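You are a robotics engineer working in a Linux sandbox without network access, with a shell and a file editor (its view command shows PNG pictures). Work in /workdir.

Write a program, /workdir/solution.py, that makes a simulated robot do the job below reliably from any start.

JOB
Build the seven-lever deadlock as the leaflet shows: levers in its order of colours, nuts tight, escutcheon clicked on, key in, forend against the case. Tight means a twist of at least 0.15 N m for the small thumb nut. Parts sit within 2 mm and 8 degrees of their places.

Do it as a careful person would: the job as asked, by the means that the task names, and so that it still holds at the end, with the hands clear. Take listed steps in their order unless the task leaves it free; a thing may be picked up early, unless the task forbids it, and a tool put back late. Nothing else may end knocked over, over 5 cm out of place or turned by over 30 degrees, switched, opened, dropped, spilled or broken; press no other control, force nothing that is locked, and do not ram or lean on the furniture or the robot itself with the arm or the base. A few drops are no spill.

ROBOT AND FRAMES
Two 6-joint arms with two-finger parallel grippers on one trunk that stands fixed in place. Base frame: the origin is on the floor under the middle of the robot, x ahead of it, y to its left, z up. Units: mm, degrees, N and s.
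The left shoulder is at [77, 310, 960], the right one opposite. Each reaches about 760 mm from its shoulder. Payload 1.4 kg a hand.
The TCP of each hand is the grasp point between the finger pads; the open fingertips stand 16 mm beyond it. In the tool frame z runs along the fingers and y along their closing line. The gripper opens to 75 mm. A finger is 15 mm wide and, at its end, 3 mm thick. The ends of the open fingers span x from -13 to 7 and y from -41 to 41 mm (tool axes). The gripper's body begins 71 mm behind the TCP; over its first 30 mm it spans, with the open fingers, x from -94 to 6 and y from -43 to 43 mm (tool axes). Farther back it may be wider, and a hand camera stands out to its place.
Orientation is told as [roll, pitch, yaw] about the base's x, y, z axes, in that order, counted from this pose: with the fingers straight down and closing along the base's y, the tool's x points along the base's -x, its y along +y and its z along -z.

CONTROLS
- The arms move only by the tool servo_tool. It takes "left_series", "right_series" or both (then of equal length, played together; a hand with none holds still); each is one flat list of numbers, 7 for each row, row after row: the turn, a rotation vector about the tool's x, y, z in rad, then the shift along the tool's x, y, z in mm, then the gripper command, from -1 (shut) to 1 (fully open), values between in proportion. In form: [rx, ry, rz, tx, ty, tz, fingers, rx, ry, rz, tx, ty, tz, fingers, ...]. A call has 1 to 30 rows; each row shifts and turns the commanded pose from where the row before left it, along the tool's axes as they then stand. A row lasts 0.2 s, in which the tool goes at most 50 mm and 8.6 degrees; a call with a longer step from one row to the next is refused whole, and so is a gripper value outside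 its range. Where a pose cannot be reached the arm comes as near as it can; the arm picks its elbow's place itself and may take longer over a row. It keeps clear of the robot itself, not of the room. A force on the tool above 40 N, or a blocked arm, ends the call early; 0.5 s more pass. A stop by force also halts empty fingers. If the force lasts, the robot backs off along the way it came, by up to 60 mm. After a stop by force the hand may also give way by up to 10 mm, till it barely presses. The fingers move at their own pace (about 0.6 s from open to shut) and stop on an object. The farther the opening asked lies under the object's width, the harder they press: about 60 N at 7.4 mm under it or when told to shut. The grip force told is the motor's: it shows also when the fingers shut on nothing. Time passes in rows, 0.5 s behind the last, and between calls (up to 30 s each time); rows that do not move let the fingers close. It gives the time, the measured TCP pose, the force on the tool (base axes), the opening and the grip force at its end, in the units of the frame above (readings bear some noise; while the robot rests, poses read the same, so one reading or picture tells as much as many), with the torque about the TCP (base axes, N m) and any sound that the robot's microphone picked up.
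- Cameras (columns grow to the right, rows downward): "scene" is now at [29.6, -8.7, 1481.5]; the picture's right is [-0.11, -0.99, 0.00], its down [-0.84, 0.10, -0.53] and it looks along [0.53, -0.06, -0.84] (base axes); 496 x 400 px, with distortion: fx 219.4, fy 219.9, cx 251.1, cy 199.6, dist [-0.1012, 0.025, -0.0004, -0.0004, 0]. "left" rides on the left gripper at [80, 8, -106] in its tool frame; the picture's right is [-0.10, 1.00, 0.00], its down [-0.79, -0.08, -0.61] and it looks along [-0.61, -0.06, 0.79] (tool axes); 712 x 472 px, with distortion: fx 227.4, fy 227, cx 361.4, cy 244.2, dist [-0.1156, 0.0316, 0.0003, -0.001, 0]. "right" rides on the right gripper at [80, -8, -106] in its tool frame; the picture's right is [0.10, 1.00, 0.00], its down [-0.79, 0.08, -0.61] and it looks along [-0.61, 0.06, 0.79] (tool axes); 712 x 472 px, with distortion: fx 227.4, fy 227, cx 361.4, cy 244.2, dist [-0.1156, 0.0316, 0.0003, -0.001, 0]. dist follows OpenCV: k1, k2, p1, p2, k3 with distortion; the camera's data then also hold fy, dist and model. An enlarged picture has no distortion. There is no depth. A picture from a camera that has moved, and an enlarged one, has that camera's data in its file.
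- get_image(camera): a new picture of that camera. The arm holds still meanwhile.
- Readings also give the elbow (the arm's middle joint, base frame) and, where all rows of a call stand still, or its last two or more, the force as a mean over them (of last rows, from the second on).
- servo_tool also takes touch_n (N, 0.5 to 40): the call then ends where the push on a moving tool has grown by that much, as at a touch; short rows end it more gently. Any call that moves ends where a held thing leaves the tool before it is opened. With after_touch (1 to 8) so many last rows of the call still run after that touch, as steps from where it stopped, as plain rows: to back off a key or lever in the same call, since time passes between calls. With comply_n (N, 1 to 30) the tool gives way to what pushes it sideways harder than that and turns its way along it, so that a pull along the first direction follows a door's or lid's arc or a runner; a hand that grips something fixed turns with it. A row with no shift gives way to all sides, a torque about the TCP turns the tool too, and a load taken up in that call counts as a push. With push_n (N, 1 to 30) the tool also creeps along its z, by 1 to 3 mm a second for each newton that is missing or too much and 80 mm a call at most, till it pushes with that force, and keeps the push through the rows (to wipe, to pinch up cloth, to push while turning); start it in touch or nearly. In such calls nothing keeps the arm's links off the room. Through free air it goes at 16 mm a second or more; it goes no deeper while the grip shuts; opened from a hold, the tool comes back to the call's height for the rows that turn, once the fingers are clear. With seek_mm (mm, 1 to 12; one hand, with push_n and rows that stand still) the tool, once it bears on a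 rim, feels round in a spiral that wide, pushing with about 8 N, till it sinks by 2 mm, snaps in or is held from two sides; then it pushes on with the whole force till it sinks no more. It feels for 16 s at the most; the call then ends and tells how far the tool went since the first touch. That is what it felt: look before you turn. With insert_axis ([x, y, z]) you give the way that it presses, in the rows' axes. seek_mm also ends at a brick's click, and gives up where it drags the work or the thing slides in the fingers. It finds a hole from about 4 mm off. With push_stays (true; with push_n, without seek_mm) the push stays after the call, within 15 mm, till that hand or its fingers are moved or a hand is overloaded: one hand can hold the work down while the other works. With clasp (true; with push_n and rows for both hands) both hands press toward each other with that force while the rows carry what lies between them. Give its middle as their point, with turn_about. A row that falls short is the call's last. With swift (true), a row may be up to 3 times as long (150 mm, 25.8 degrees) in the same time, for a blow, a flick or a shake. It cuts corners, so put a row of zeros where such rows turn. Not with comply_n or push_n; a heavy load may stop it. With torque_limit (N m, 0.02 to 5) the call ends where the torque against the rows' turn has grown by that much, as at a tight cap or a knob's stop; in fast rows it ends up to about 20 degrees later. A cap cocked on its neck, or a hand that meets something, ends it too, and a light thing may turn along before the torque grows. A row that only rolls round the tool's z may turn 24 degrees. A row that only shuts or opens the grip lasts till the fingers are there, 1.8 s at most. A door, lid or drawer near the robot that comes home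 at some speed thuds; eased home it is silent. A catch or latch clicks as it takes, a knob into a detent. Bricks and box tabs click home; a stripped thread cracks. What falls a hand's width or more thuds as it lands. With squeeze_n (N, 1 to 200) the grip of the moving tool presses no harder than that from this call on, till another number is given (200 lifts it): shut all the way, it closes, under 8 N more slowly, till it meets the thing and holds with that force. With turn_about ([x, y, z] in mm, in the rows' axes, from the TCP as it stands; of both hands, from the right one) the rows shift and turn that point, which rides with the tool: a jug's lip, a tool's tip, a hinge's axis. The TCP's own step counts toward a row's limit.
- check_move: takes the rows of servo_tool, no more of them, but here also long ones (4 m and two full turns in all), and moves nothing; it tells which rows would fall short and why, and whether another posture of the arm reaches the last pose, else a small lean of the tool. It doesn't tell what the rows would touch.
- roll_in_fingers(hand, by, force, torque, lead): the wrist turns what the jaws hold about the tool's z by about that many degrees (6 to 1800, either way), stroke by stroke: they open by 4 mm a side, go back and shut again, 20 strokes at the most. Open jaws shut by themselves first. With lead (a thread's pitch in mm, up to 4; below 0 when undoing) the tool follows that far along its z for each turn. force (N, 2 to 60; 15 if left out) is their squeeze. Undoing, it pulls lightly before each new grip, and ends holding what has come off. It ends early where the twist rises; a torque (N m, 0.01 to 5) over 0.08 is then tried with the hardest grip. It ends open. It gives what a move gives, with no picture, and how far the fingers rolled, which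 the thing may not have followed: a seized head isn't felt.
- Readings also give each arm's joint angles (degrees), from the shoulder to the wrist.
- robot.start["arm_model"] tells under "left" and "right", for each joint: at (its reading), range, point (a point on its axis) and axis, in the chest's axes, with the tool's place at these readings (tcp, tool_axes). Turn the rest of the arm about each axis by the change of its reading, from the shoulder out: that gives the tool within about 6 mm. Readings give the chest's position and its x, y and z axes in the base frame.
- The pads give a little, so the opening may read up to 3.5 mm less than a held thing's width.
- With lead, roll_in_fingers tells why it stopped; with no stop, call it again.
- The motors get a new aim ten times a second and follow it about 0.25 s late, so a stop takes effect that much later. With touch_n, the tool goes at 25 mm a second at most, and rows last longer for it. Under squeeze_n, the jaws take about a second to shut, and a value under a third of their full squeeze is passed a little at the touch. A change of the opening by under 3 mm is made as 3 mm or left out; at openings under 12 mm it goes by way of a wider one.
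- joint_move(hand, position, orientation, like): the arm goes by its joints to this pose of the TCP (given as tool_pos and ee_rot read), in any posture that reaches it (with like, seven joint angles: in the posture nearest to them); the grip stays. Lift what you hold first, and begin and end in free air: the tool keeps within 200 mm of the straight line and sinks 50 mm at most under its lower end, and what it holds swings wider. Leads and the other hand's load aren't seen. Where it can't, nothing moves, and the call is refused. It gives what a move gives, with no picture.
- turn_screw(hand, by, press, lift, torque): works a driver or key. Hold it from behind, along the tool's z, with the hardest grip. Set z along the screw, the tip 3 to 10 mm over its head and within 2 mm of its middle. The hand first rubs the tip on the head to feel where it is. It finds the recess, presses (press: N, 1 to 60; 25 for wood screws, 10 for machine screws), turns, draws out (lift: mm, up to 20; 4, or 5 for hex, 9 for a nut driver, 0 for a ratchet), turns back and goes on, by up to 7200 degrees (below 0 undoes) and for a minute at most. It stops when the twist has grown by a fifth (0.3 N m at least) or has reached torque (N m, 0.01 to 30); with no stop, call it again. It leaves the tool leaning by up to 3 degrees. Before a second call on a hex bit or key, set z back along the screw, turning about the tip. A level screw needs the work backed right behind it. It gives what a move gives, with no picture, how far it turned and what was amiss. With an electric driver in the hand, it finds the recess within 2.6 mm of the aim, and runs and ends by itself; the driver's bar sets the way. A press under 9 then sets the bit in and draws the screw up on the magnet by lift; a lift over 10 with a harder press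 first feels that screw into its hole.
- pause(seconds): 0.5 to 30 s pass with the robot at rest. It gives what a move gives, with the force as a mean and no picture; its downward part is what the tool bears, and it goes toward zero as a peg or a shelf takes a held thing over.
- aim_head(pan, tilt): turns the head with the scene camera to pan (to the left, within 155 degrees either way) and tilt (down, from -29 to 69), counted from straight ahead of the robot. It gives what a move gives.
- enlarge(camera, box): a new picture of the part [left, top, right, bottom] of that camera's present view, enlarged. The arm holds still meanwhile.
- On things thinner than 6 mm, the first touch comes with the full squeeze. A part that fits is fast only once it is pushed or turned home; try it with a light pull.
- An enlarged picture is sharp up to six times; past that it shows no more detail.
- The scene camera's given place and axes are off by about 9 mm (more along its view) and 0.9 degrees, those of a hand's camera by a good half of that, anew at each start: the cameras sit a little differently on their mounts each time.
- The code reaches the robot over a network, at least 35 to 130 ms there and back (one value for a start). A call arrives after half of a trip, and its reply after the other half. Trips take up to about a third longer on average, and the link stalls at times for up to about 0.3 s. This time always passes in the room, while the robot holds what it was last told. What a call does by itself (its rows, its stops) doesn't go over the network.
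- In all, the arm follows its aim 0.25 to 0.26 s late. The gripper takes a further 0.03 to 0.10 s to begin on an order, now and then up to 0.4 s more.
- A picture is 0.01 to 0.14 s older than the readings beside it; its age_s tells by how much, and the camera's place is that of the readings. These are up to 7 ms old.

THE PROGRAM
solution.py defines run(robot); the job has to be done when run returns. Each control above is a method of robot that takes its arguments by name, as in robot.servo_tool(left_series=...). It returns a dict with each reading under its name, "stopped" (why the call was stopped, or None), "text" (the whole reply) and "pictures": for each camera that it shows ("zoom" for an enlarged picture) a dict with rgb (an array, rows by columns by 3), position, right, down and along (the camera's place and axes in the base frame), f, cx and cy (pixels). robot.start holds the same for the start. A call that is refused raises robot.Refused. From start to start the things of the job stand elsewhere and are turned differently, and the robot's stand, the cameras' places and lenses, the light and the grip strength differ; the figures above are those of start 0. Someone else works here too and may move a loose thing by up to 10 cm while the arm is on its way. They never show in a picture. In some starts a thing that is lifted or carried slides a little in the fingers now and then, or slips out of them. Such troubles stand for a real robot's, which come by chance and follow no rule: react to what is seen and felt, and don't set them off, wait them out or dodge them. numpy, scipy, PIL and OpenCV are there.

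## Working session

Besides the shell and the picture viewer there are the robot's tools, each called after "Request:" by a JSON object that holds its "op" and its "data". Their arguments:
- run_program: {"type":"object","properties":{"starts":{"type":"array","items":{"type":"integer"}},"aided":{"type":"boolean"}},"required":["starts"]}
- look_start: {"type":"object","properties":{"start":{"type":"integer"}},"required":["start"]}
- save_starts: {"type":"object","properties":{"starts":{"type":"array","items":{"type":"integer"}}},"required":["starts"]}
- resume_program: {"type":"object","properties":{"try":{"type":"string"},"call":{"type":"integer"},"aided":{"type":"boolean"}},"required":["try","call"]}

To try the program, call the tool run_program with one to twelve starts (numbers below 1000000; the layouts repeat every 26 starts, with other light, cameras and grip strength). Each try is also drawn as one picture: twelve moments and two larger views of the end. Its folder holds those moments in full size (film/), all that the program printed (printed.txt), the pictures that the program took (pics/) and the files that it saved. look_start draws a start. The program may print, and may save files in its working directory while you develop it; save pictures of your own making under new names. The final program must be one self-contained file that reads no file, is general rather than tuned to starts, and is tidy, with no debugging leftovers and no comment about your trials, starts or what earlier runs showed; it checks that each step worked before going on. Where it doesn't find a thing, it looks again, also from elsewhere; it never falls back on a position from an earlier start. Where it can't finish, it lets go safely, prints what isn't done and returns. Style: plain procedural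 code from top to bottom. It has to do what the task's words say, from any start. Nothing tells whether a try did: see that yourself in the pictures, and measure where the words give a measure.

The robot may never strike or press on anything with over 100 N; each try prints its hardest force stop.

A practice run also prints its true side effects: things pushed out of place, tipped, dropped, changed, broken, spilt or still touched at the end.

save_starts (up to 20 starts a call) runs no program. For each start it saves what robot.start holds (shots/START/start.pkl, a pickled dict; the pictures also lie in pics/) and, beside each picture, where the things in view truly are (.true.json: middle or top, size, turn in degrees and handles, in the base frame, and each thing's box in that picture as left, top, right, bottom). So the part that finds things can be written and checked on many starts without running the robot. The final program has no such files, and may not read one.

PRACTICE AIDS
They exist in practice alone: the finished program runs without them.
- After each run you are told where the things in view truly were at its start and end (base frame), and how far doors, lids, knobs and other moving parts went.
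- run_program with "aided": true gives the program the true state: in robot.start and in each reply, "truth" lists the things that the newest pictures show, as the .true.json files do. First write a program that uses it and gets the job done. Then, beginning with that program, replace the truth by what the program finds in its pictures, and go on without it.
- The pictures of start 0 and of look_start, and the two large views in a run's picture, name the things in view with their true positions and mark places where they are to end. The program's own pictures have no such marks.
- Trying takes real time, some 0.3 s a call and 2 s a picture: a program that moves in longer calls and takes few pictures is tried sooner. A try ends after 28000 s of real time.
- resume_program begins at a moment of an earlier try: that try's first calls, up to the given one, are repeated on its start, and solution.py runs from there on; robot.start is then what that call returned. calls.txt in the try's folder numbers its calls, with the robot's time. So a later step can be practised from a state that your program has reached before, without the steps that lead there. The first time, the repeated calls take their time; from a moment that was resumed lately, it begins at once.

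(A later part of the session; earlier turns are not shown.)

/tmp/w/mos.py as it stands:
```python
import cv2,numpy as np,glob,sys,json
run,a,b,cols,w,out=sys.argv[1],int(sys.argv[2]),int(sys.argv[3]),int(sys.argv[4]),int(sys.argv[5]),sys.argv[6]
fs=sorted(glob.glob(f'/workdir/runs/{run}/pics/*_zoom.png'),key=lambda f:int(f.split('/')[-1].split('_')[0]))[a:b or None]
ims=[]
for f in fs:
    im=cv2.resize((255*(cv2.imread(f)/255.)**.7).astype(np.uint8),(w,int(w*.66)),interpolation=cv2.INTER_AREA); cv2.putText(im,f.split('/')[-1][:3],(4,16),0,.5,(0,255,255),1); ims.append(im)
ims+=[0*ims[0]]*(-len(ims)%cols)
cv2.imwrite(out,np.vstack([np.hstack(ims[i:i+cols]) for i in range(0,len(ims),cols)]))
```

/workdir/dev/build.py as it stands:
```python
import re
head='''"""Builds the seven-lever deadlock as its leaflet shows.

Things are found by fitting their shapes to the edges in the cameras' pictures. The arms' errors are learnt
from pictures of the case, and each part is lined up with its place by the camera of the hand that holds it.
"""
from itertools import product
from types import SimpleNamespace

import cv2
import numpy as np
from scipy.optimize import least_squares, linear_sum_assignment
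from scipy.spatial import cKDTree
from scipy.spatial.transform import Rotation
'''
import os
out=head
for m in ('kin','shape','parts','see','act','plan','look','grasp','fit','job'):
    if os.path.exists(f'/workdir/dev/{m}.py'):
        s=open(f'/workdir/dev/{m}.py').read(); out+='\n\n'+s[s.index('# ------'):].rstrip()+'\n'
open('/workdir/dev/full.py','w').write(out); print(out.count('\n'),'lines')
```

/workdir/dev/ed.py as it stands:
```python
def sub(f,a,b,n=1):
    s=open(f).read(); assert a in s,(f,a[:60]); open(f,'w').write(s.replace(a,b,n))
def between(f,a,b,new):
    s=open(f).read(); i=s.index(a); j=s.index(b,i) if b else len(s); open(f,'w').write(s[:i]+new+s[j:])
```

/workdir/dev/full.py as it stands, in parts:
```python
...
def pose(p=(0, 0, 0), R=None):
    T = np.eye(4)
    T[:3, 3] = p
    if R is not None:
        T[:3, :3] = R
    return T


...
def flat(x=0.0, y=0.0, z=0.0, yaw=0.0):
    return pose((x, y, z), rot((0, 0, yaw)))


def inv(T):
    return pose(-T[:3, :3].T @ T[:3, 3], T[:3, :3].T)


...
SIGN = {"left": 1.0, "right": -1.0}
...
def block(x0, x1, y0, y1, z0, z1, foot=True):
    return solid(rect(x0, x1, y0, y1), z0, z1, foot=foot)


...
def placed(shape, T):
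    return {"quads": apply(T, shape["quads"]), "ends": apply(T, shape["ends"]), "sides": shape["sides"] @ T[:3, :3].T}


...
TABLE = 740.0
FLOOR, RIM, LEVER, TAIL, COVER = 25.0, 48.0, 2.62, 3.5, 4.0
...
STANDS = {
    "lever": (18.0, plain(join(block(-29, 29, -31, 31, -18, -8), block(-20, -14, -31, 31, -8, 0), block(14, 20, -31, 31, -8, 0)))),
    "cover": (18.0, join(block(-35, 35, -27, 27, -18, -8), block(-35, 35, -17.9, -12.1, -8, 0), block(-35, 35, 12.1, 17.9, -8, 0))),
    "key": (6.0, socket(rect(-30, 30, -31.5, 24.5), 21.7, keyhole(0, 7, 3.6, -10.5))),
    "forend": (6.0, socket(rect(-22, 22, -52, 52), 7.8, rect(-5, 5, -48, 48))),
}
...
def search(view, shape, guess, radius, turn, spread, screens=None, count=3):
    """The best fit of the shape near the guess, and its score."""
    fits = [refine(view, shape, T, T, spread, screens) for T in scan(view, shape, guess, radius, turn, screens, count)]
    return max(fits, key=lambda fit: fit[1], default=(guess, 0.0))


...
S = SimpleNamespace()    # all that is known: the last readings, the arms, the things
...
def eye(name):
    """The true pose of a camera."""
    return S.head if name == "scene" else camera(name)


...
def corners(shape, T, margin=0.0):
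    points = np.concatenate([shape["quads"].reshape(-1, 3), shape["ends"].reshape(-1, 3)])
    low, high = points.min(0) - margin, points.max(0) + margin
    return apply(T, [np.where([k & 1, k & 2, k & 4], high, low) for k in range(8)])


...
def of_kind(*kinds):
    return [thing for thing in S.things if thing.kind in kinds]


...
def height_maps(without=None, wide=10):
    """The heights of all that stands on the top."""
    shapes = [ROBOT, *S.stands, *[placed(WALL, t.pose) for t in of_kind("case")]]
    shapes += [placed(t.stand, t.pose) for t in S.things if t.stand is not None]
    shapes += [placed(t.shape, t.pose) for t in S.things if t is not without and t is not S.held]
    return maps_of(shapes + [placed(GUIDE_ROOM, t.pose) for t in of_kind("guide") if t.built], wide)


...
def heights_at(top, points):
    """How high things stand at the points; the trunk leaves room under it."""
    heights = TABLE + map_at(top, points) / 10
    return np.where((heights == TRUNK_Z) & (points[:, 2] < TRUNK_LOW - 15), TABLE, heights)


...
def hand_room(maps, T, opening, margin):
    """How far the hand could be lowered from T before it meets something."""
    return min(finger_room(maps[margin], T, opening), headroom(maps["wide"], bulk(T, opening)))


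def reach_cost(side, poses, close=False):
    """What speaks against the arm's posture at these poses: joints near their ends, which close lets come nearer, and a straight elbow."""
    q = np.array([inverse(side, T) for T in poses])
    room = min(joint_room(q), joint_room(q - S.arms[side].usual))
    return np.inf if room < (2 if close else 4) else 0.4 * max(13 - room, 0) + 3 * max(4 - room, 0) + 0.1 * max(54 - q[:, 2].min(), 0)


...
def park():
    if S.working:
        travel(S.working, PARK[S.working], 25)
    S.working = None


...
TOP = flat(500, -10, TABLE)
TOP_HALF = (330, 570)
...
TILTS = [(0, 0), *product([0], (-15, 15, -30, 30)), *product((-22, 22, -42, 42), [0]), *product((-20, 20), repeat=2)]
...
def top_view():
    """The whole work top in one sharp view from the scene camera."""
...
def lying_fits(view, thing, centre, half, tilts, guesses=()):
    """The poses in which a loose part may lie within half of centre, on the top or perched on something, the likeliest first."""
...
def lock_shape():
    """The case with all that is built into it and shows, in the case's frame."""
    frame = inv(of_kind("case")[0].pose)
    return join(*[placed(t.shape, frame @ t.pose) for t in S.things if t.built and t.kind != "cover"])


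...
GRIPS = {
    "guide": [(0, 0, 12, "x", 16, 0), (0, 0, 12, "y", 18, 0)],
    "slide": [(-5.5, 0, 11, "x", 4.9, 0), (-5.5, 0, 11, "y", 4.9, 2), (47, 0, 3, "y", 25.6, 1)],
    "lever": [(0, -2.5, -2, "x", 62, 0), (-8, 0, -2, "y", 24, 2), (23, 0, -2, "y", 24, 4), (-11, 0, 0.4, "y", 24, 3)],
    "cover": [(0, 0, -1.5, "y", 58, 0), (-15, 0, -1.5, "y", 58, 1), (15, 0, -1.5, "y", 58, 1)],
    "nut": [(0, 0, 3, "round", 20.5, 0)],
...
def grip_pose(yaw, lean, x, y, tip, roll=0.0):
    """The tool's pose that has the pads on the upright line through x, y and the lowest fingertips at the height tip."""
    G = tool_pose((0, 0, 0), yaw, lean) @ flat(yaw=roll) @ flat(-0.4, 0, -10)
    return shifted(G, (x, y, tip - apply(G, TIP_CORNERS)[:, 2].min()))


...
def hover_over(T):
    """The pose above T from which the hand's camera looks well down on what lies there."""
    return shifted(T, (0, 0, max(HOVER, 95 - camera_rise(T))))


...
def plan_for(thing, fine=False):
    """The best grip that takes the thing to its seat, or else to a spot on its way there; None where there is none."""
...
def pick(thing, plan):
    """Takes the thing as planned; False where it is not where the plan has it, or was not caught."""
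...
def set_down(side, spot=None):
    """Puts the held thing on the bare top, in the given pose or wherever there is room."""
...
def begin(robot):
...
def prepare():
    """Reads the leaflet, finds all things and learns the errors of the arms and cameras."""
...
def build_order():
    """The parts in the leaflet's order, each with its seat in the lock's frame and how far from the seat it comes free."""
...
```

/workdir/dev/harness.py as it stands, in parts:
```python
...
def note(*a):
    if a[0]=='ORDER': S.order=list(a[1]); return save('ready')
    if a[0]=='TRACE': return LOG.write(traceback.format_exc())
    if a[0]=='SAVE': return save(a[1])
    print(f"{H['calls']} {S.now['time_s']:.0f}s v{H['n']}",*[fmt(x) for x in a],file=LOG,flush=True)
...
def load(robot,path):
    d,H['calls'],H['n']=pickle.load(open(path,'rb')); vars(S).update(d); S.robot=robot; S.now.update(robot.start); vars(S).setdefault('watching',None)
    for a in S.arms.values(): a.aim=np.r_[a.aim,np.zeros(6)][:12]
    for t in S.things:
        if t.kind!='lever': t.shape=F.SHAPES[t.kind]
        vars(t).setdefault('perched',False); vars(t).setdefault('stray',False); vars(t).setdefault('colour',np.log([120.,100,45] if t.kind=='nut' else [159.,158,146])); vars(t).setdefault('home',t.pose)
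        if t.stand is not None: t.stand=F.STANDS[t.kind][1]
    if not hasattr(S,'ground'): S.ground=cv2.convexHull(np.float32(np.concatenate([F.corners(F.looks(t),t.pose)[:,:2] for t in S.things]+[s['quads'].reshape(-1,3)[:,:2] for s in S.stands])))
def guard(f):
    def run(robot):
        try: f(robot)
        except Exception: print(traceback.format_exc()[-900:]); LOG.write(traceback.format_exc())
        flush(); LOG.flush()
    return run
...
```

View /workdir/pics/m.png

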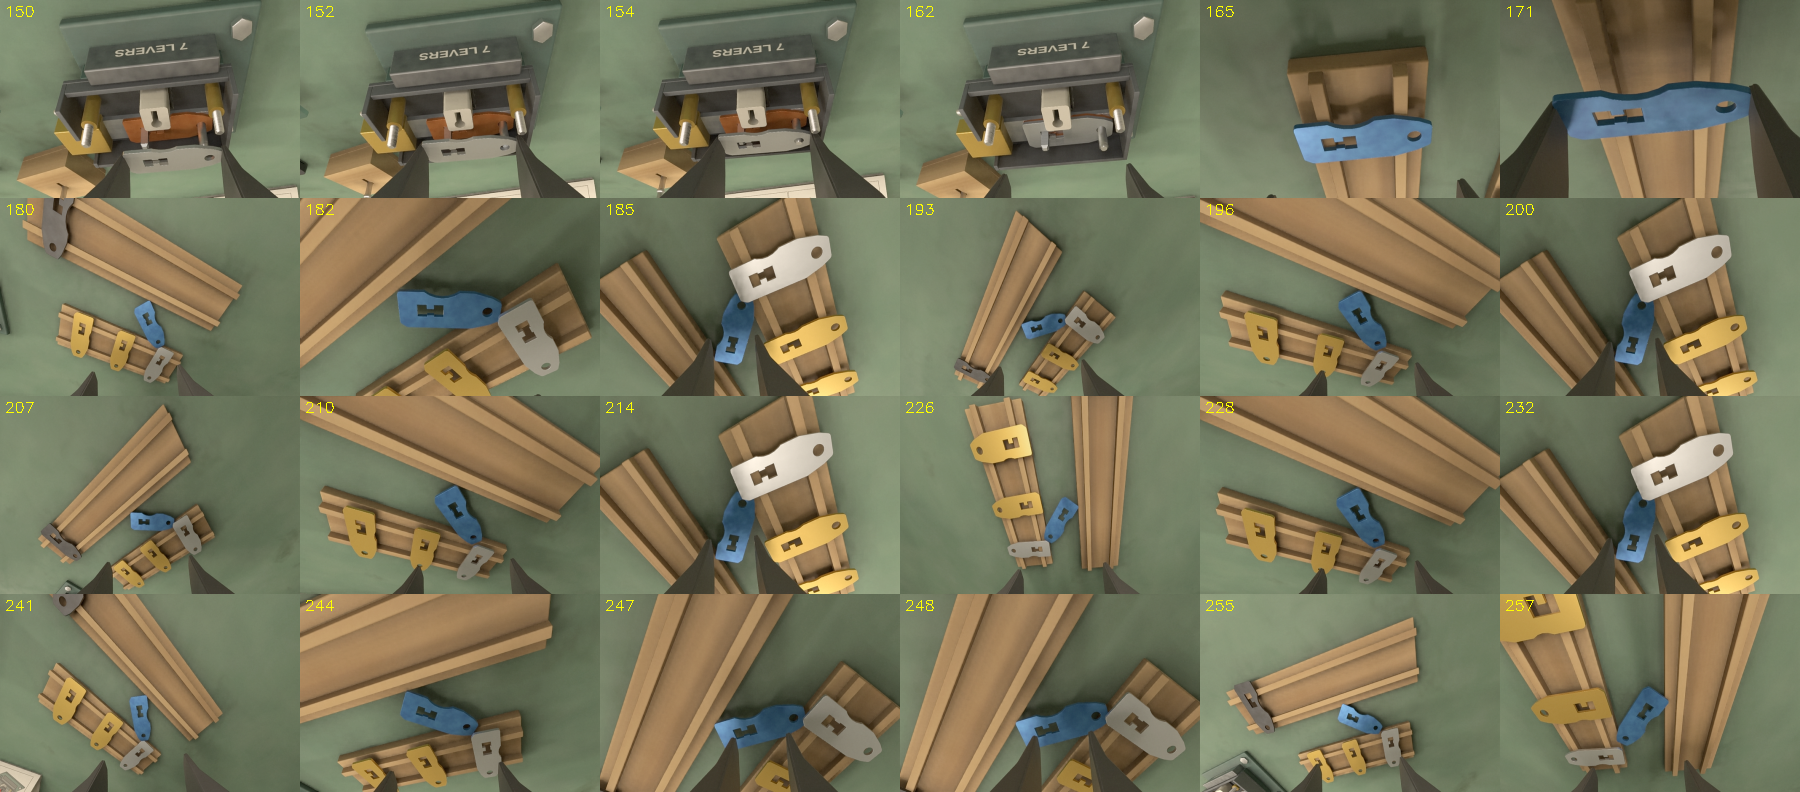

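View /workdir/pics/m2.png

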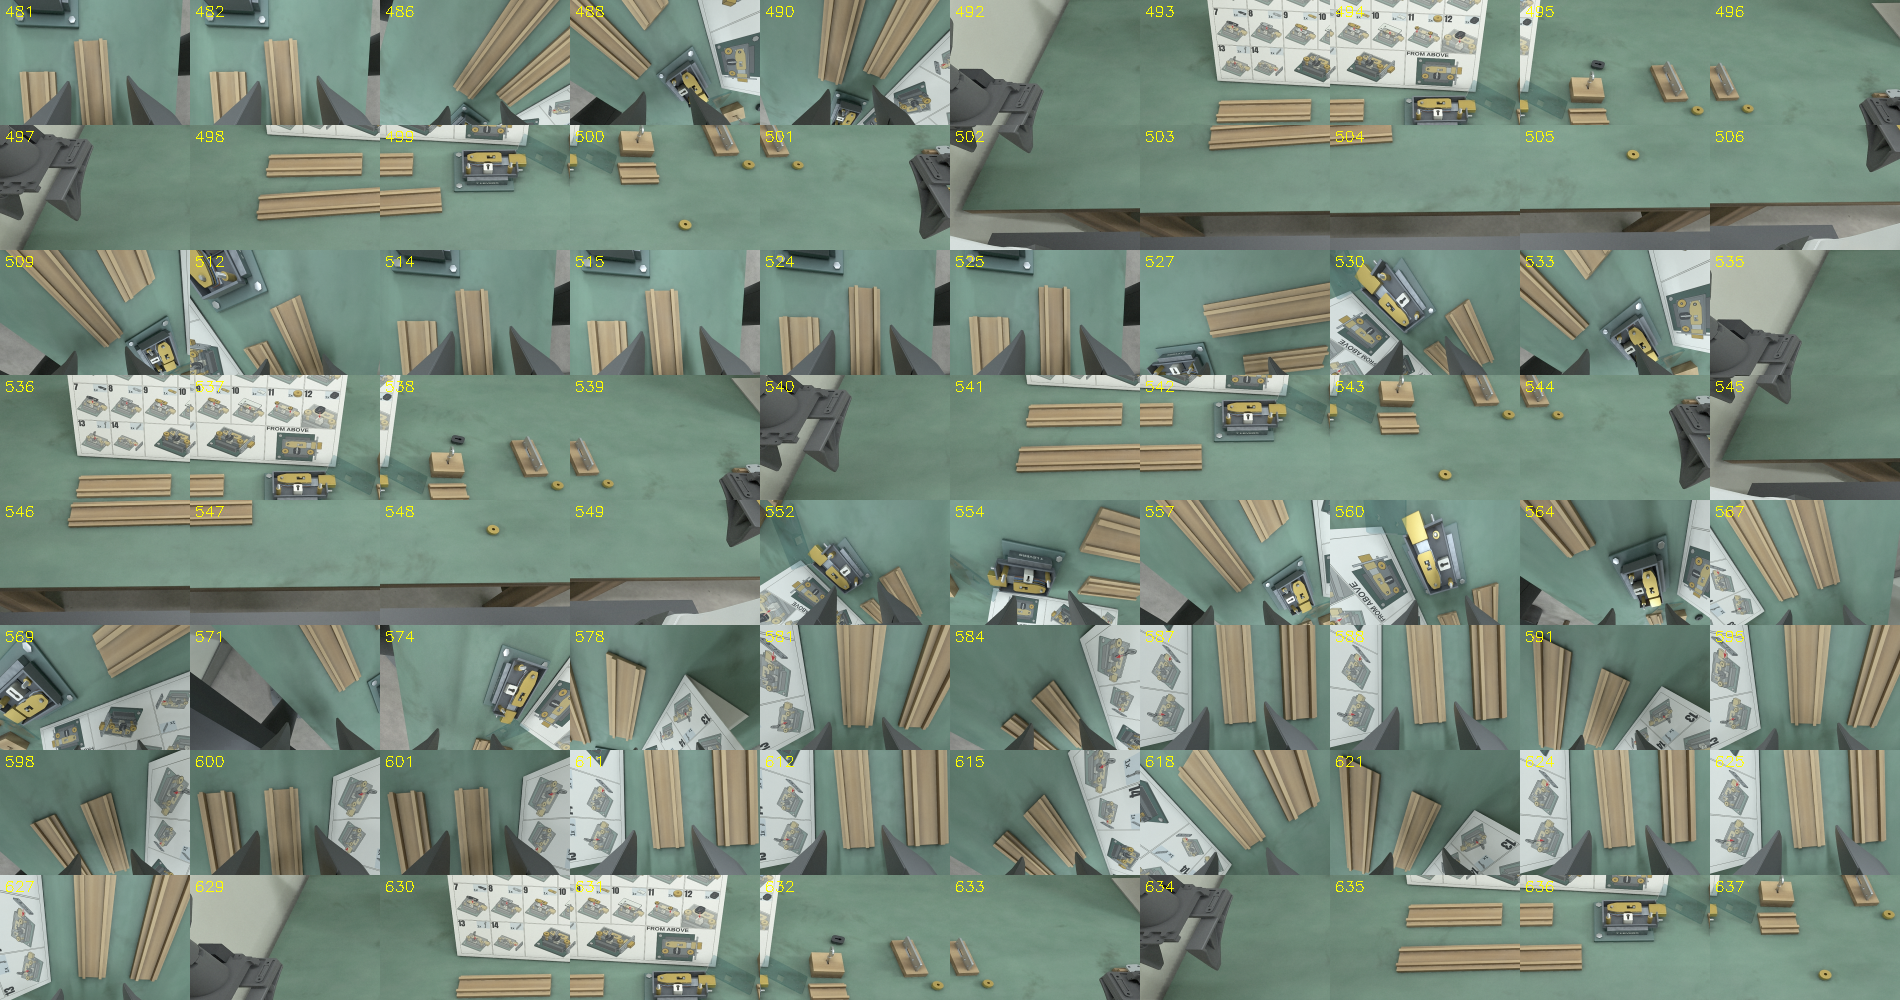

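```bash
cd /workdir/dev; sed -n '1,14p;233,575p' look.py | awk '/^def calibrate|^def find_fingers|^def fit_errors/{skip=1} /^def /&&!/^def calibrate|^def find_fingers|^def fit_errors/{skip=0} !skip'
```

```text
from scipy.optimize import least_squares, linear_sum_assignment
from plan import *

# ---------------------------------------------------------------- finding things
# A thing has a kind, a pose, a shape, and a stand (a shape in its frame) while it rests on one.
TOP = flat(500, -10, TABLE)
TOP_HALF = (330, 570)
FINGER_REACH = 1.3    # mm by which the fingers reach beyond their fitted outline
ON_EDGE = ("key", "forend")    # parts that stand on edge, and show only that edge to the hand that holds them
# How a part may be tilted that leans on something.
TILTS = [(0, 0), *product([0], (-15, 15, -30, 30)), *product((-22, 22, -42, 42), [0]), *product((-20, 20), repeat=2)]
# Where the colour of a lever, of the guide and of a nut is read.
LEVER_SPOTS = np.array([(x, y, LEVER) for x in (-18, -15, -12, -8, -4, 0, 24, 27) for y in (-5, -2, 2, 5)])
CORE_SPOTS = {"guide": np.mgrid[-5:6:5, -6:7:6, 4:19:7].reshape(3, -1).T, "nut": np.mgrid[-6:7:6, -6:7:6, 3:10:3].reshape(3, -1).T}
    return None


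def adjust(sights, mounts, head):
    """Fits the joints' offsets, the cameras' poses and the landmarks' places to all sights of the landmarks."""
    marks = list({id(thing): thing for _, _, thing, _ in sights}.values())
    start = [t.pose for t in marks]

    def unpack(x):
        for k, (side, arm) in enumerate(S.arms.items()):
            arm.offset = arm.usual = x[9 * k:9 * k + 6]
            arm.mount = pose(R=rot(x[9 * k + 6:9 * k + 9])) @ mounts[side]
        S.head = head @ pose(x[21:24], rot(x[18:21]))
        for thing, T, (dx, dy, yaw) in zip(marks, start, x[24:].reshape(-1, 3)):
            thing.pose = T @ flat(dx, dy, 0, yaw)

    def errors(x):
        unpack(x)
        out = [x[:24] / np.r_[np.tile([0.7, 1.5, 2, 3, 1.5, 3, 0.4, 0.4, 0.4], 2), [0.6] * 3, 5, 5, 9]]
        for name, q, thing, seen in sights:
            C = S.head if name == "scene" else forward(name, q + S.arms[name].offset) @ S.arms[name].mount
            a, b = (corners(looks(thing), T) for T in (seen, inv(C) @ thing.pose))
            across = (a[:, :2] / a[:, 2:] - b[:, :2] / b[:, 2:]) * a[:, 2].mean() / 1.5
            miss = np.r_[across.ravel(), (a - b)[:, 2].mean() * (name != "scene")]
            out.append(miss / (1 + (miss ** 2).mean() / 4) ** 0.25)
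        return np.concatenate(out)

    fit = least_squares(errors, np.zeros(24 + 3 * len(marks)), method="lm")
    return errors(fit.x)


def calibration_tour(side):
    """Things to look at with a hand, each with the joint angles for it: the case from three sides, and parts far apart."""
    case, maps, tour = of_kind("case")[0], height_maps(), []
    options = viewpoints(side, apply(case.pose, (0, 0, 40)), maps)
    for _ in range(min(3, len(options))):
        tour.append((case, max(options, key=lambda q: min([np.linalg.norm(q - seen) for _, seen in tour], default=-abs(q[5])))))
    parts = [(t, viewpoints(side, t.pose[:3, 3], maps)) for t in of_kind("lever", "key", "slide") if t.pose[1, 3] * SIGN[side] > -100]
    parts = [(t, min(options, key=lambda q: abs(q[5]))) for t, options in parts if options]
    for _ in range(min(2, len(parts))):
        tour.append(max(parts, key=lambda part: min([gap(part[0].pose, t.pose)[0] for t, _ in tour], default=0)))
    return tour


def match(shot):
    """The pose (camera frame) in which a shot's thing shows, or None."""
    side, thing = shot.side, shot.thing
    C = inv(forward(side, shot.q + S.arms[side].offset) @ S.arms[side].mount)
    tilts = [(0, 0, 0)] + [(a, b, 0) for a in (-4, 4) for b in (-4, 4)] * (thing.kind == "case")
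    for tilt in tilts:
        for z in (0, -14, 14, -28, 28)[:5 if thing.kind == "case" else 3]:
            guess = C @ thing.pose @ pose((0, 0, z), rot(tilt))
            seen, score = search(shot.view, looks(thing), guess, 26 if thing.kind == "lever" else 50, 8, (3, 3, 3, 8, 8, 10), shot.hide, 2)
            if score > 0.52:
                return seen
    return None


def near(point, without=None):
    return [t for t in S.things if t is not without and t is not S.held and np.linalg.norm(t.pose[:2, 3] - point[:2]) < 170]


def place_hand(side, T):
    """Takes it that the hand truly is at T."""
    S.arms[side].offset = inverse(side, T) - read_joints(side)


def least_score(thing):
    """The share of a thing's outline that has to be found: less for the clear cover, more for the plain guide."""
    return {"cover": 0.38, "guide": 0.5}.get(thing.kind, 0.45)


def landmarks(without):
    """The lock, the empty stands and the parts on stands, each as a shape round its middle and the pose of that."""
    shapes = [placed(lock_shape(), of_kind("case")[0].pose), *[shape for shape in S.stands if len(shape["ends"])]]
    shapes += [placed(looks(t), t.pose) for t in S.things if t.stand is not None and t is not without]
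    middles = [pose(corners(shape, np.eye(4)).mean(0)) for shape in shapes]
    return [(placed(shape, inv(F)), F) for shape, F in zip(shapes, middles)]


def known_marks(view, without):
    """The marks of the landmarks' edges in a view."""
    marks = []
    for shape, F in landmarks(without):
        guess = inv(view["pose"]) @ F
        T, score = refine(view, shape, guess, guess, (1, 1, 2, 4, 4, 4), reaches=(12, *REACHES))
        marks.append(edge_marks(view, shape, T if score > 0.4 else guess)[2])
    return np.concatenate(marks)


def shown_share(view, shape, T, hide):
    """How much of a shape's outline lies in the view and is not hidden."""
    return len(outline(view, shape, T, hide)[0]) / (len(outline(view, shape, T, margin=-1e4)[0]) + 1)


def take_bearings(view, thing, point):
    """Corrects where a hand's view of a thing was taken from, by a landmark near the point; False where none shows."""
    hide = screens(view, [])
    for shape, F in sorted(landmarks(thing), key=lambda mark: np.linalg.norm(mark[1][:2, 3] - point[:2]))[:3]:
        guess = inv(view["pose"]) @ F
        if shown_share(view, shape, guess, hide) > 0.6:
            fits = [search(view, shape, guess @ flat(z=z), 14, 0, (1, 1, 2, 6, 6, 6), hide, 2) for z in (-7, 0, 7)]
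            T, score = max(fits, key=lambda fit: fit[1])
            note("bearings", score, inv(guess) @ T)
            if score > 0.5:
                view["pose"] = shifted(view["pose"], (F - view["pose"] @ T)[:3, 3])
                place_hand(view["name"], view["pose"] @ inv(S.arms[view["name"]].mount))
                return True
    return False


def float_of(thing, T, play):
    """How far a part that seems to be perched at T is above what it lies on, within play."""
    return np.clip(hover(height_maps(thing)["tight"], apply(T, surface(thing.shape["quads"], 2.0))), -play, play)


def locate(side, thing):
    """Measures a loose thing's pose with a hand's camera; False where it is not there."""
    rest, sway, astray = rest_of(thing), 5 if thing.perched else 0.5, thing.perched or thing.stray
    shape, L, spread = placed(looks(thing), rest), thing.pose @ inv(rest), (sway, sway, 4, 6, 6, 3)
    halves = (0, 180) if not thing.sure and thing.kind in ("guide", "escutcheon", "forend", "cover", "key") else (0,)
    for radius, turn, heights in ((9, 10, (0,)), (24, 20, (-7, 0, 7))):
        view = look(side, corners(shape, L, np.r_[1, 1, 0] * (40 if astray else radius + 3)))
        play = 2 if astray and take_bearings(view, thing, L[:3, 3]) else 10
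        C, hide = inv(view["pose"]), screens(view, near(L[:3, 3], thing))
        turn *= thing.kind != "nut" or abs(rest[2, 2]) < 0.5
        fits = [max((search(view, shape, C @ L @ flat(z=z, yaw=yaw), radius, turn, spread, hide) for z in heights), key=lambda fit: fit[1])
                for yaw in halves]
        T, score = fits[int(fits[-1][1] > fits[0][1] + 0.1 * (thing.stand is not None))]
        if thing.kind == "lever" and not thing.sure and score > 0.35:
            T, score = fit_cut(view, thing, T, spread, hide)
        note("locate", thing, [f[1] for f in fits], inv(L) @ view["pose"] @ T)
        if score > least_score(thing) and (not thing.perched or own_share(view, shape, T, hide, known_marks(view, thing)) > 0.6 * score):
            break
    else:
        return False
    if thing.kind in CORE_SPOTS and not thing.sure:
        thing.colour = face_colour(view, T @ rest, CORE_SPOTS[thing.kind])
    W = view["pose"] @ T
    if thing.perched:
        error = float_of(thing, W @ rest, play)
    else:
        W, error = flat(*W[:3, 3], yaw_of(W)), W[2, 3] - L[2, 3]
    place_hand(side, shifted(hand(side), (0, 0, -error)))
    thing.pose, thing.sure = shifted(W, (0, 0, -error)) @ rest, True
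    return True


def search_views(last):
    """Views in which to look for a lost thing, each with the middle and half size of what it shows."""
    if last is not None:
        yield look_round(last, 90), last, 80
        park()
        yield top_view(), TOP[:3, 3], TOP_HALF
    spots = [np.array([x, y, TABLE]) for x in (230, 400, 570, 720) for y in range(-425, 426, 170)]
    for spot in spots if last is None else sorted(spots, key=lambda spot: np.linalg.norm(spot - last)):
        yield look_round(spot, 110), spot, 100


def find_missing():
    """Looks with the hands for the parts that the scene camera does not show."""
    views = search_views(None)
    while missing := [kind for kind, count in KIT.items() if len(of_kind(kind)) < count]:
        view, centre, half = next(views, (None, None, None))
        if centre is None:
            raise Stuck(f"the {missing[0]} is nowhere to be seen")
        if view:
            add_missing(view, centre, half)


def lying_fits(view, thing, centre, half, tilts, guesses=()):
    """The poses in which a loose part may lie within half of centre, on the top or perched on something, the likeliest first."""
    C, maps, own = inv(view["pose"]), height_maps(thing, 6), surface(thing.shape["quads"], 3.0)
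    top, known = maps["tight"], known_marks(view, thing)
    twins, leaflet = [C @ t.pose for t in of_kind(thing.kind) if t is not thing], of_kind("leaflet")[0]
    hide = np.concatenate([screens(view, []), 0.2 * apply(C @ leaflet.pose, block(-218, 218, -3, 305, -1, 0)["quads"])])
    around = centre + np.mgrid[-1:1:41j, -1:1:41j, 0:1].reshape(3, -1).T * np.r_[np.ones(2) * half + 30, 0]
    highest = min(heights_at(top, around).max(), TABLE + RIM + COVER)

    def misleads(W):
        """Whether the pose is that of another part of the kind, shows another colour, or fits any straight edge or block."""
        T = C @ W
        middle = middle_of(thing, T)
        alike = [middle_of(thing, other) for other in twins if thing.kind == "nut" or abs(T[:3, 0] @ other[:3, 0]) > 0.98]
        side_on = abs(T[:3, 0 if thing.kind == "forend" else 2] @ middle) < 0.25 * np.linalg.norm(middle)
        tinge = thing.kind in CORE_SPOTS and thing.sure and colour_gaps([face_colour(view, T, CORE_SPOTS[thing.kind])], [thing.colour], 0)[0, 0]
        if thing.kind == "guide" and thing.sure and covered(W, "wide") > 0.4:
            return side_on or tinge > 0.02
        if thing.kind in ("lever", "forend") and side_on or thing.kind == "nut" and tinge > 0.3:
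            return True
        return any(np.linalg.norm(middle * other[2] / middle[2] - other) < (11 if thing.kind == "nut" else 6) for other in alike)

    def covered(W, kind="tight"):
        return np.mean(heights_at(maps[kind], apply(W, own)) > TABLE)

    def fit(W, rest, may_perch=True):
        shape, L = placed(looks(thing), rest), C @ W @ inv(rest)
        for perched in {covered(W, "wide") > 0, covered(W) > 0.4} & {False, may_perch}:
            sway = 12 if perched else 1
            T, score = refine(view, shape, L, L, (sway, sway, 5, 5, 5, 6), hide)
            P, shown = view["pose"] @ T, len(outline(view, shape, T, hide)[0])
            borne = abs(hover(top, apply(P @ rest, own))) < 10 if perched else abs(P[2, 3] - TABLE) < 11 and tilt_of(P) < 6
            if borne and score > least_score(thing) and shown_share(view, shape, T, hide) > 0.5 and not misleads(P @ rest):
                even = 1 if thing.kind == "cover" else evenness(view, shape, T, screens(view, near(P[:3, 3], thing)))
                worth = (score - 0.2 - 0.03 * perched) * np.sqrt(even * shown * T[2, 3] / view["f"])
                if even > 0.4 and weakest_share(view, shape, T, hide) > 0.55 * score and own_share(view, shape, T, hide, known) > 0.6 * score:
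                    fits.append(SimpleNamespace(pose=P @ rest, score=score, perched=perched, worth=worth))

    fits = []
    for W, z in product(guesses, (-5, 0, 5)):
        rest = rest_of(SimpleNamespace(kind=thing.kind, pose=W))
        for T in scan(view, placed(looks(thing), rest), C @ W @ inv(rest) @ flat(z=z), 12, 6, hide, 2):
            fit(view["pose"] @ T @ rest, rest)
    rests = RESTS[thing.kind][thing.kind == "key":None if thing.sure or thing.kind != "lever" else 1]
    bare = blanked(view, screens(view, [t for t in S.things if t is not thing]))
    for rest in rests:
        for T in scan(bare, placed(looks(thing), rest), C @ flat(*centre[:2], TABLE), half, 180):
            fit(view["pose"] @ T @ rest, rest, False)
    for rest, tilt in product(rests, tilts):
        Q, may_perch = pose(R=rot((*tilt, 0))) @ rest, thing.kind in ("lever", "nut") or is_squat(thing, rest)
        for height in np.arange(TABLE + 8 * any(tilt), highest + 8 if may_perch else TABLE + 1, 20 if any(tilt) else 17):
            poses = [view["pose"] @ T @ Q for T in scan(view, placed(looks(thing), Q), C @ flat(*centre[:2], height), half, 180, count=12)]
            poses = [W for W in poses if abs(hover(top, apply(W, own))) < 14 or height == TABLE and covered(W) < 0.4]
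            for W in [W for W in poses if not misleads(W)][:3]:
                fit(W, rest, may_perch)
    if fits:
        W = max(fits, key=lambda found: found.worth).pose
        middle, rest = pose(middle_of(thing, W)), rest_of(SimpleNamespace(kind=thing.kind, pose=W))
        for tilt in product((-8, 0, 8), repeat=2) if covered(W, "wide") and is_squat(thing, rest) else ():
            fit(middle @ pose(R=rot((*tilt, 0))) @ inv(middle) @ W, rest)
    return sorted(fits, key=lambda found: -found.worth)


def look_closely(thing, T):
    """A close view of a part that may lie at T, from another side than the last view; None where no hand can have one."""
    maps, spots, options = height_maps(), apply(T, surface(thing.shape["quads"], 5.0)), []
    middle, other_eye = middle_of(thing, T), eye(S.working or "scene")[:3, 3]
    quads = np.concatenate([shape["quads"] for shape in (ROBOT, *S.stands, *[placed(looks(t), t.pose) for t in near(middle, thing)])])
    for side, distance in product(SIGN, (55, 90, 220)):
        for q in viewpoints(side, np.r_[max(middle[0], 240), middle[1:]], maps, distance):
            C = forward(side, q) @ S.arms[side].mount
            P = apply(inv(C), spots)
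            P = P[~hidden(P, apply(inv(C), quads)) & (abs(P[:, :2]) < P[:, 2:] * (1.2, 0.9)).all(1)]
            if len(P) > 3 and trunk_cost(side, forward(side, q), 75) < np.inf:
                a, b = (v / np.linalg.norm(v) for v in (C[:3, 3] - middle, other_eye - middle))
                area = cv2.contourArea(cv2.convexHull(np.float32(P[:, :2] / P[:, 2:]))) * (a[2] ** 3 if thing.kind == "cover" else 1)
                options.append((area * min(0.3 + np.linalg.norm(a - b), 0.8) * (1 + (side == S.working)), side, q))
    if not options:
        return None
    _, side, q = max(options, key=lambda option: option[0])
    S.arms[side].opening = 75.0
    travel(side, forward(side, q), 25)
    return look(side, corners(thing.shape, T, 30))


def confirm(thing, found):
    """Looks closely whether a lost part lies as it was found, and takes its pose where it does."""
    view, middle = look_closely(thing, found.pose), middle_of(thing, found.pose)
    if view is None:
        return False
    play = 2 if take_bearings(view, thing, middle) else 10
    fits = lying_fits(view, thing, middle, 20, TILTS[:1], [found.pose])
    if not fits or fits[0].perched:
        fits = sorted(fits + lying_fits(view, thing, middle, 20, TILTS[1:]), key=lambda fit: -fit.worth)
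    note("confirm", thing, found.pose, [(f.score, f.worth, f.pose) for f in fits[:2]])
    agreed = fits and max(gap(fits[0].pose, found.pose)) < 12
    if not fits or max(fits[0].score - 0.05, agreed * (fits[0].score + found.score) / 2) < least_score(thing) + 0.04:
        return False
    thing.pose, thing.perched, thing.stray, thing.missed = fits[0].pose, fits[0].perched, play == 2, []
    if thing.perched:
        thing.pose = shifted(thing.pose, (0, 0, -float_of(thing, thing.pose, play)))
    else:
        put_level(thing)
    return True


def put_level(thing):
    """Takes it that a part lies level on the bare top."""
    L = thing.pose @ inv(rest_of(thing))
    thing.pose, thing.perched, thing.missed = flat(*L[:2, 3], TABLE, yaw_of(L)) @ rest_of(thing), False, []


def find_again(thing):
    """Looks for a part that is not where it was: round that place, on the whole top, then everywhere from close by."""
    last, tried = middle_of(thing), []
    if thing.stand is not None:
        S.stands.append(placed(thing.stand, thing.pose))
        thing.home, thing.stand = thing.pose, None

    def tries_left(found):
        return 1 + (found.score > least_score(thing) + 0.2) - sum(np.linalg.norm(middle_of(thing, found.pose) - p) < 12 for p in tried)

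    for view, centre, half in search_views(last):
        if view and view["name"] != "scene":
            take_bearings(view, thing, centre)
        for tilts, least in ((TILTS[:1], least_score(thing) + 0.1), (TILTS, 0)) if view else ():
            fits = lying_fits(view, thing, centre, half, tilts, [thing.home, thing.pose])
            note("lying", thing, [(f.score, f.worth, f.pose) for f in fits[:3]])
            for _ in range(2):
                fits = [found for found in fits if found.score > least and tries_left(found) > 0]
                if fits:
                    if confirm(thing, fits[0]):
                        note("found again", thing, thing.pose, thing.perched)
                        return
                    tried.append(middle_of(thing, fits[0].pose))
    raise Stuck(f"the {thing.kind} is nowhere to be seen")


def held_pose():
    return hand(S.working) @ S.in_hand
```

```bash
cd /tmp/w; grep "CHECKPOINT" /workdir/runs/077_start147/log.txt | head -7 | tr '\n' ';'; cat > lv.py <<'EOF'
import sys,pickle,glob,re,time; sys.path.insert(0,'/workdir/dev')
import full as F; from full import *
F.note=lambda *a:None
np.set_printoptions(precision=1,suppress=True)
n=re.findall(r'^(\d+) .*CHECKPOINT lever',open('/workdir/runs/077_start147/log.txt').read(),re.M)[1]
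vars(S).update(pickle.load(open(f'/workdir/runs/077_start147/cp_{n}.pkl','rb'))[0])
t=[t for t in S.order if not t.built][0]; print(t.pose[:3,3]); S.stands.append(placed(t.stand,t.pose)); t.stand=None
t.perched=t.sure=True
for z in (749.7,748.5):
  t.pose=flat(465,205,z,-137)
  maps=[height_maps(w,5) for w in(None,t)]
  for x in (-11,-8,-4,0,5,10,14,23):
    out=[]
    for spare in (9,6,4):
        best=(-99,)
        for side,yaw,lean in product(SIGN,(0,180),range(-58,33,6)):
            T=t.pose@grip_pose(yaw,lean,x,0,.6)
            if reach_cost(side,(T,hover_over(T)),True)<np.inf: best=max(best,(round(float(hand_room(maps[0],T,24+spare,'near')),1),round(float(hand_room(maps[1],T,24+spare,'near')),1),round(float(hand_room(maps[1],T,24+spare,'tight')),1),side[0],yaw,lean))
        out.append(best)
    print(z,x,out)
  t0=time.time(); p=plan_for(t); print('plan',p and (p.side,p.grip.pose[:3,3],p.opening,p.spot is not None),time.time()-t0)
EOF
OMP_NUM_THREADS=1 python3 lv.py; cd /workdir; python3 /tmp/w/mos.py 086_start196 84 120 6 300 pics/m.png
```

```text
53 97s v17 CHECKPOINT ready real 231;76 144s v25 CHECKPOINT guide real 282;100 195s v31 CHECKPOINT slide real 322;121 238s v37 CHECKPOINT lever real 371;145 287s v43 CHECKPOINT lever real 420;173 345s v52 CHECKPOINT lever real 490;195 393s v58 CHECKPOINT lever real 540;[418.5 259.2 758. ]
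749.7 -11 [(0.3, 0.3, 1.3, 'l', 0, 26), (0.2, 0.3, 1.5, 'r', 180, -46), (-2.0, 0.8, 2.1, 'l', 180, -22)]
749.7 -8 [(0.8, 0.8, 2.3, 'l', 180, -22), (0.6, 1.1, 3.3, 'l', 180, -28), (-2.0, 2.2, 4.6, 'l', 180, -40)]
749.7 -4 [(2.6, 2.6, 5.0, 'l', 180, -28), (2.6, 3.9, 10.0, 'l', 180, -40), (-1.7, 2.7, 6.3, 'l', 180, -10)]
749.7 0 [(6.7, 6.7, 10.3, 'r', 180, -40), (4.0, 5.9, 5.9, 'r', 180, -46), (-1.9, 1.5, 3.7, 'l', 180, 14)]
749.7 5 [(8.5, 8.5, 10.3, 'l', 180, -16), (0.2, 5.9, 5.9, 'r', 180, -46), (-1.9, 9.2, 10.3, 'l', 180, -4)]
749.7 10 [(2.6, 2.6, 5.8, 'l', 180, -34), (3.4, 3.6, 8.2, 'l', 180, -34), (-1.9, 0.4, 2.7, 'l', 0, 14)]
749.7 14 [(1.2, 1.2, 2.8, 'l', 180, 26), (1.3, 1.3, 4.0, 'r', 180, -46), (-2.0, 2.5, 4.2, 'l', 180, 26)]
749.7 23 [(-4.4, -4.4, -1.2, 'r', 180, -46), (-2.3, -2.3, 0.3, 'r', 180, -34), (-2.0, 0.3, 0.5, 'l', 180, 8)]
plan ('left', array([-4.3, -0. , 17.3]), 36, True) 4.470975160598755
748.5 -11 [(-0.9, -0.9, 0.1, 'l', 0, 26), (-0.9, -0.9, 0.3, 'r', 180, -46), (-2.0, -0.4, 0.9, 'l', 180, -22)]
748.5 -8 [(-0.4, -0.4, 1.1, 'l', 180, -22), (-0.1, -0.1, 2.1, 'l', 180, -28), (-2.0, 1.0, 3.4, 'l', 180, -40)]
748.5 -4 [(1.4, 1.4, 3.8, 'l', 180, -28), (2.6, 2.7, 8.8, 'l', 180, -40), (-1.7, 1.5, 5.1, 'l', 180, -10)]
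748.5 0 [(5.5, 5.5, 9.1, 'r', 180, -40), (4.0, 4.7, 4.7, 'r', 180, -46), (-1.9, 0.3, 2.5, 'l', 180, 14)]
748.5 5 [(7.3, 7.3, 9.1, 'l', 180, -16), (0.2, 4.7, 4.7, 'r', 180, -46), (-1.9, 8.0, 9.1, 'l', 180, -4)]
748.5 10 [(1.4, 1.4, 4.6, 'l', 180, -34), (2.4, 2.8, 7.7, 'l', 180, -28), (-1.9, -0.8, 1.5, 'l', 0, 14)]
748.5 14 [(0.0, 0.0, 1.6, 'l', 180, 26), (0.2, 0.2, 2.3, 'l', 180, 26), (-2.0, 1.3, 3.0, 'l', 180, 26)]
748.5 23 [(-5.6, -5.6, -2.4, 'r', 180, -46), (-3.5, -3.5, -0.9, 'r', 180, -34), (-2.0, -0.9, -0.7, 'l', 180, 8)]
plan None 1.44380784034729
```

View /workdir/pics/m.png

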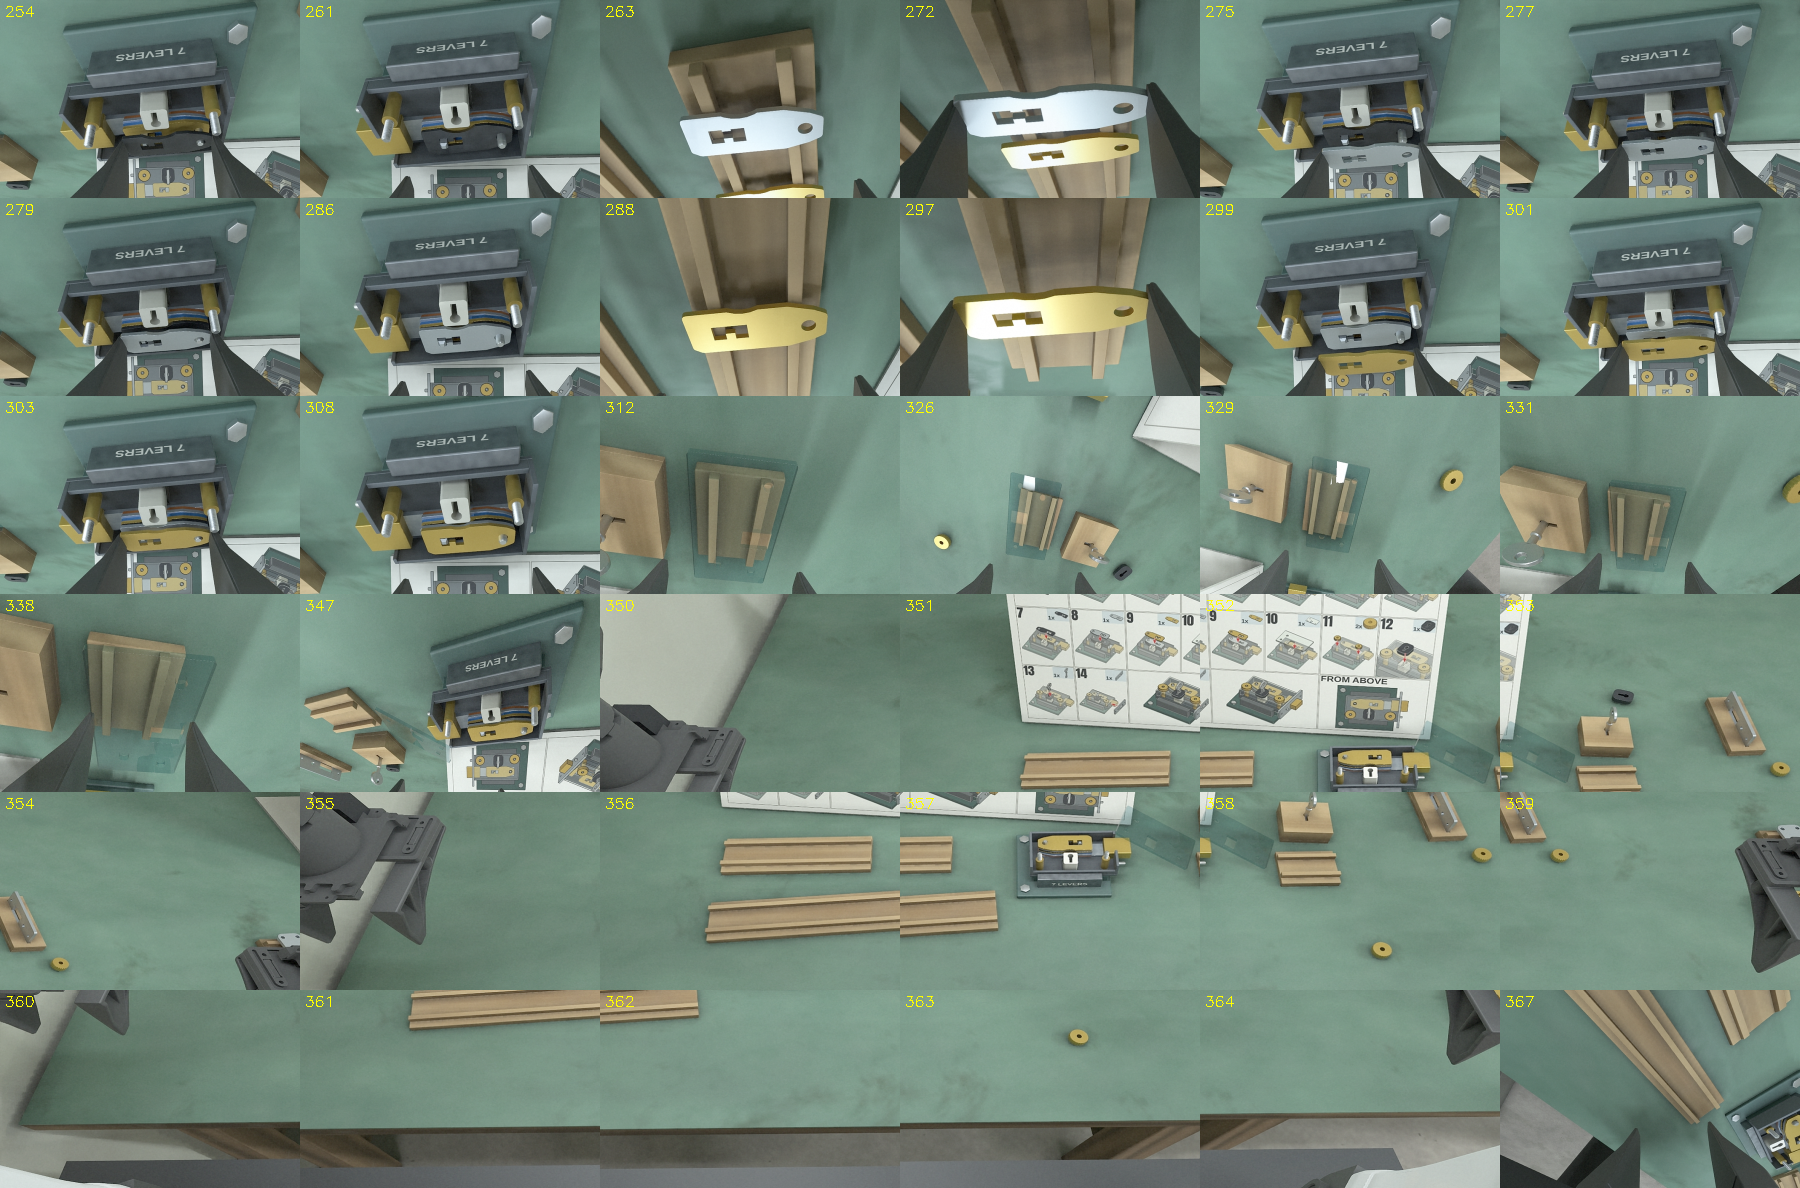

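```bash
cd /workdir/dev && mkdir -p bak86 && cp {kin,shape,parts,see,act,plan,look,grasp,fit,job}.py bak86/ && cat > e.py <<'EOF'
from ed import *
sub('grasp.py','''(23, 0, -2, "y", 24, 4), (-11, 0, 0.4, "y", 24, 3)],''','''(23, 0, -2, "y", 24, 4), (-11, 0, 0.4, "y", 24, 3),
              (3, 0.5, -2, "y", 23, 7), (13, 0, -2, "y", 24, 7)],''')
sub('look.py','''    highest = min(heights_at(top, around).max(), TABLE + RIM + COVER)
''','''    highest = min(heights_at(top, around).max(), TABLE + RIM + COVER)
    racks = [corners(shape, np.eye(4)).mean(0) for shape in S.stands if not len(shape["ends"])]
''')
sub('look.py','''        if thing.kind in ("lever", "forend") and side_on or''','''        if thing.kind == "cover":
            return any(np.linalg.norm((W[:3, 3] - rack)[:2]) < 38 for rack in racks)
        if thing.kind in ("lever", "forend") and side_on or''')
sub('look.py','or fits any straight edge or block."""','or fits any straight edge, block or lever rack."""')
EOF
python3 e.py && python3 build.py && cd /tmp/w && sed -i 's/for x in (-11,-8,-4,0,5,10,14,23)/for x in ()/' lv.py && cat > cv.py <<'EOF'
import sys,pickle,glob,re,time,json; sys.path.insert(0,'/workdir/dev')
import full as F; from full import *
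F.note=lambda *a:None
np.set_printoptions(precision=0,suppress=True)
n=re.findall(r'^(\d+) .*CHECKPOINT lever',open('/workdir/runs/077_start144/log.txt').read(),re.M)[-1]
vars(S).update(pickle.load(open(f'/workdir/runs/077_start144/cp_{n}.pkl','rb'))[0])
t=of_kind('cover')[0]; S.stands.append(placed(t.stand,t.pose)); t.stand=None; t.sure=True; S.working=None
fs=iter(range(350,365))
def enlarge(*a):
    f=f'/workdir/runs/086_start196/pics/{next(fs)}_zoom.png'; p=json.load(open(f[:-3]+'json')); p['rgb']=cv2.imread(f)[...,::-1]; return p
F.enlarge=enlarge; F.command=lambda *a,**k:{'pictures':{'zoom':enlarge()}}
v=top_view(); case=of_kind('case')[0]; T,s=search(v,lock_shape(),inv(v['pose'])@case.pose,30,3,(.3,.3,2,8,8,3),None); print(s,(v['pose']@T-case.pose)[:3,3]); v['pose']=case.pose@inv(T)
for name in ('new','old'):
    if name=='old': S.stands=[s if len(s['ends']) else {**s,'ends':STANDS['key'][1]['ends'],'sides':STANDS['key'][1]['sides']} for s in S.stands]
    print(name,[(round(f.score,2),f.pose[:3,3]) for f in lying_fits(v,t,TOP[:3,3],TOP_HALF,TILTS[:1],[t.pose])[:5]],flush=True)
EOF
(OMP_NUM_THREADS=1 timeout 100 python3 lv.py & OMP_NUM_THREADS=1 timeout 100 python3 cv.py 2>&1 | tail -5; wait)
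cat > /workdir/solution.py <<'EOF'
import sys; sys.path.insert(0,'/workdir/dev')
from harness import *
def r(robot):
    F.begin(robot); F.prepare(); order=F.build_order(); sites=F.GRIPS['lever']
    for k,t in enumerate([order[i] for i in (2,4,6)]):
        F.GRIPS['lever']=[sites[5 if k==2 else 4]]; keep=F.seat_cost; F.seat_cost=lambda *a:(0,t.seat)
        for _ in range(3):
            plan=F.plan_for(t); note('plan',t,plan.side,plan.grip.pose)
            if F.pick(t,plan): F.set_down(plan.side,t.home) if False else F.set_down(plan.side); note('EXPECT',t.pose); break
    F.park()
run=guard(r)
EOF
```

```text
2556 lines
[418.5 259.2 758. ]
plan ('left', array([-4.3, -0. , 17.3]), 36, True) 5.130269289016724
plan ('left', array([ 4.3,  0.5, 14.6]), 35, True) 4.958428144454956
0.6572583427468321 [  2. -32.  -1.]
new []
old []
```

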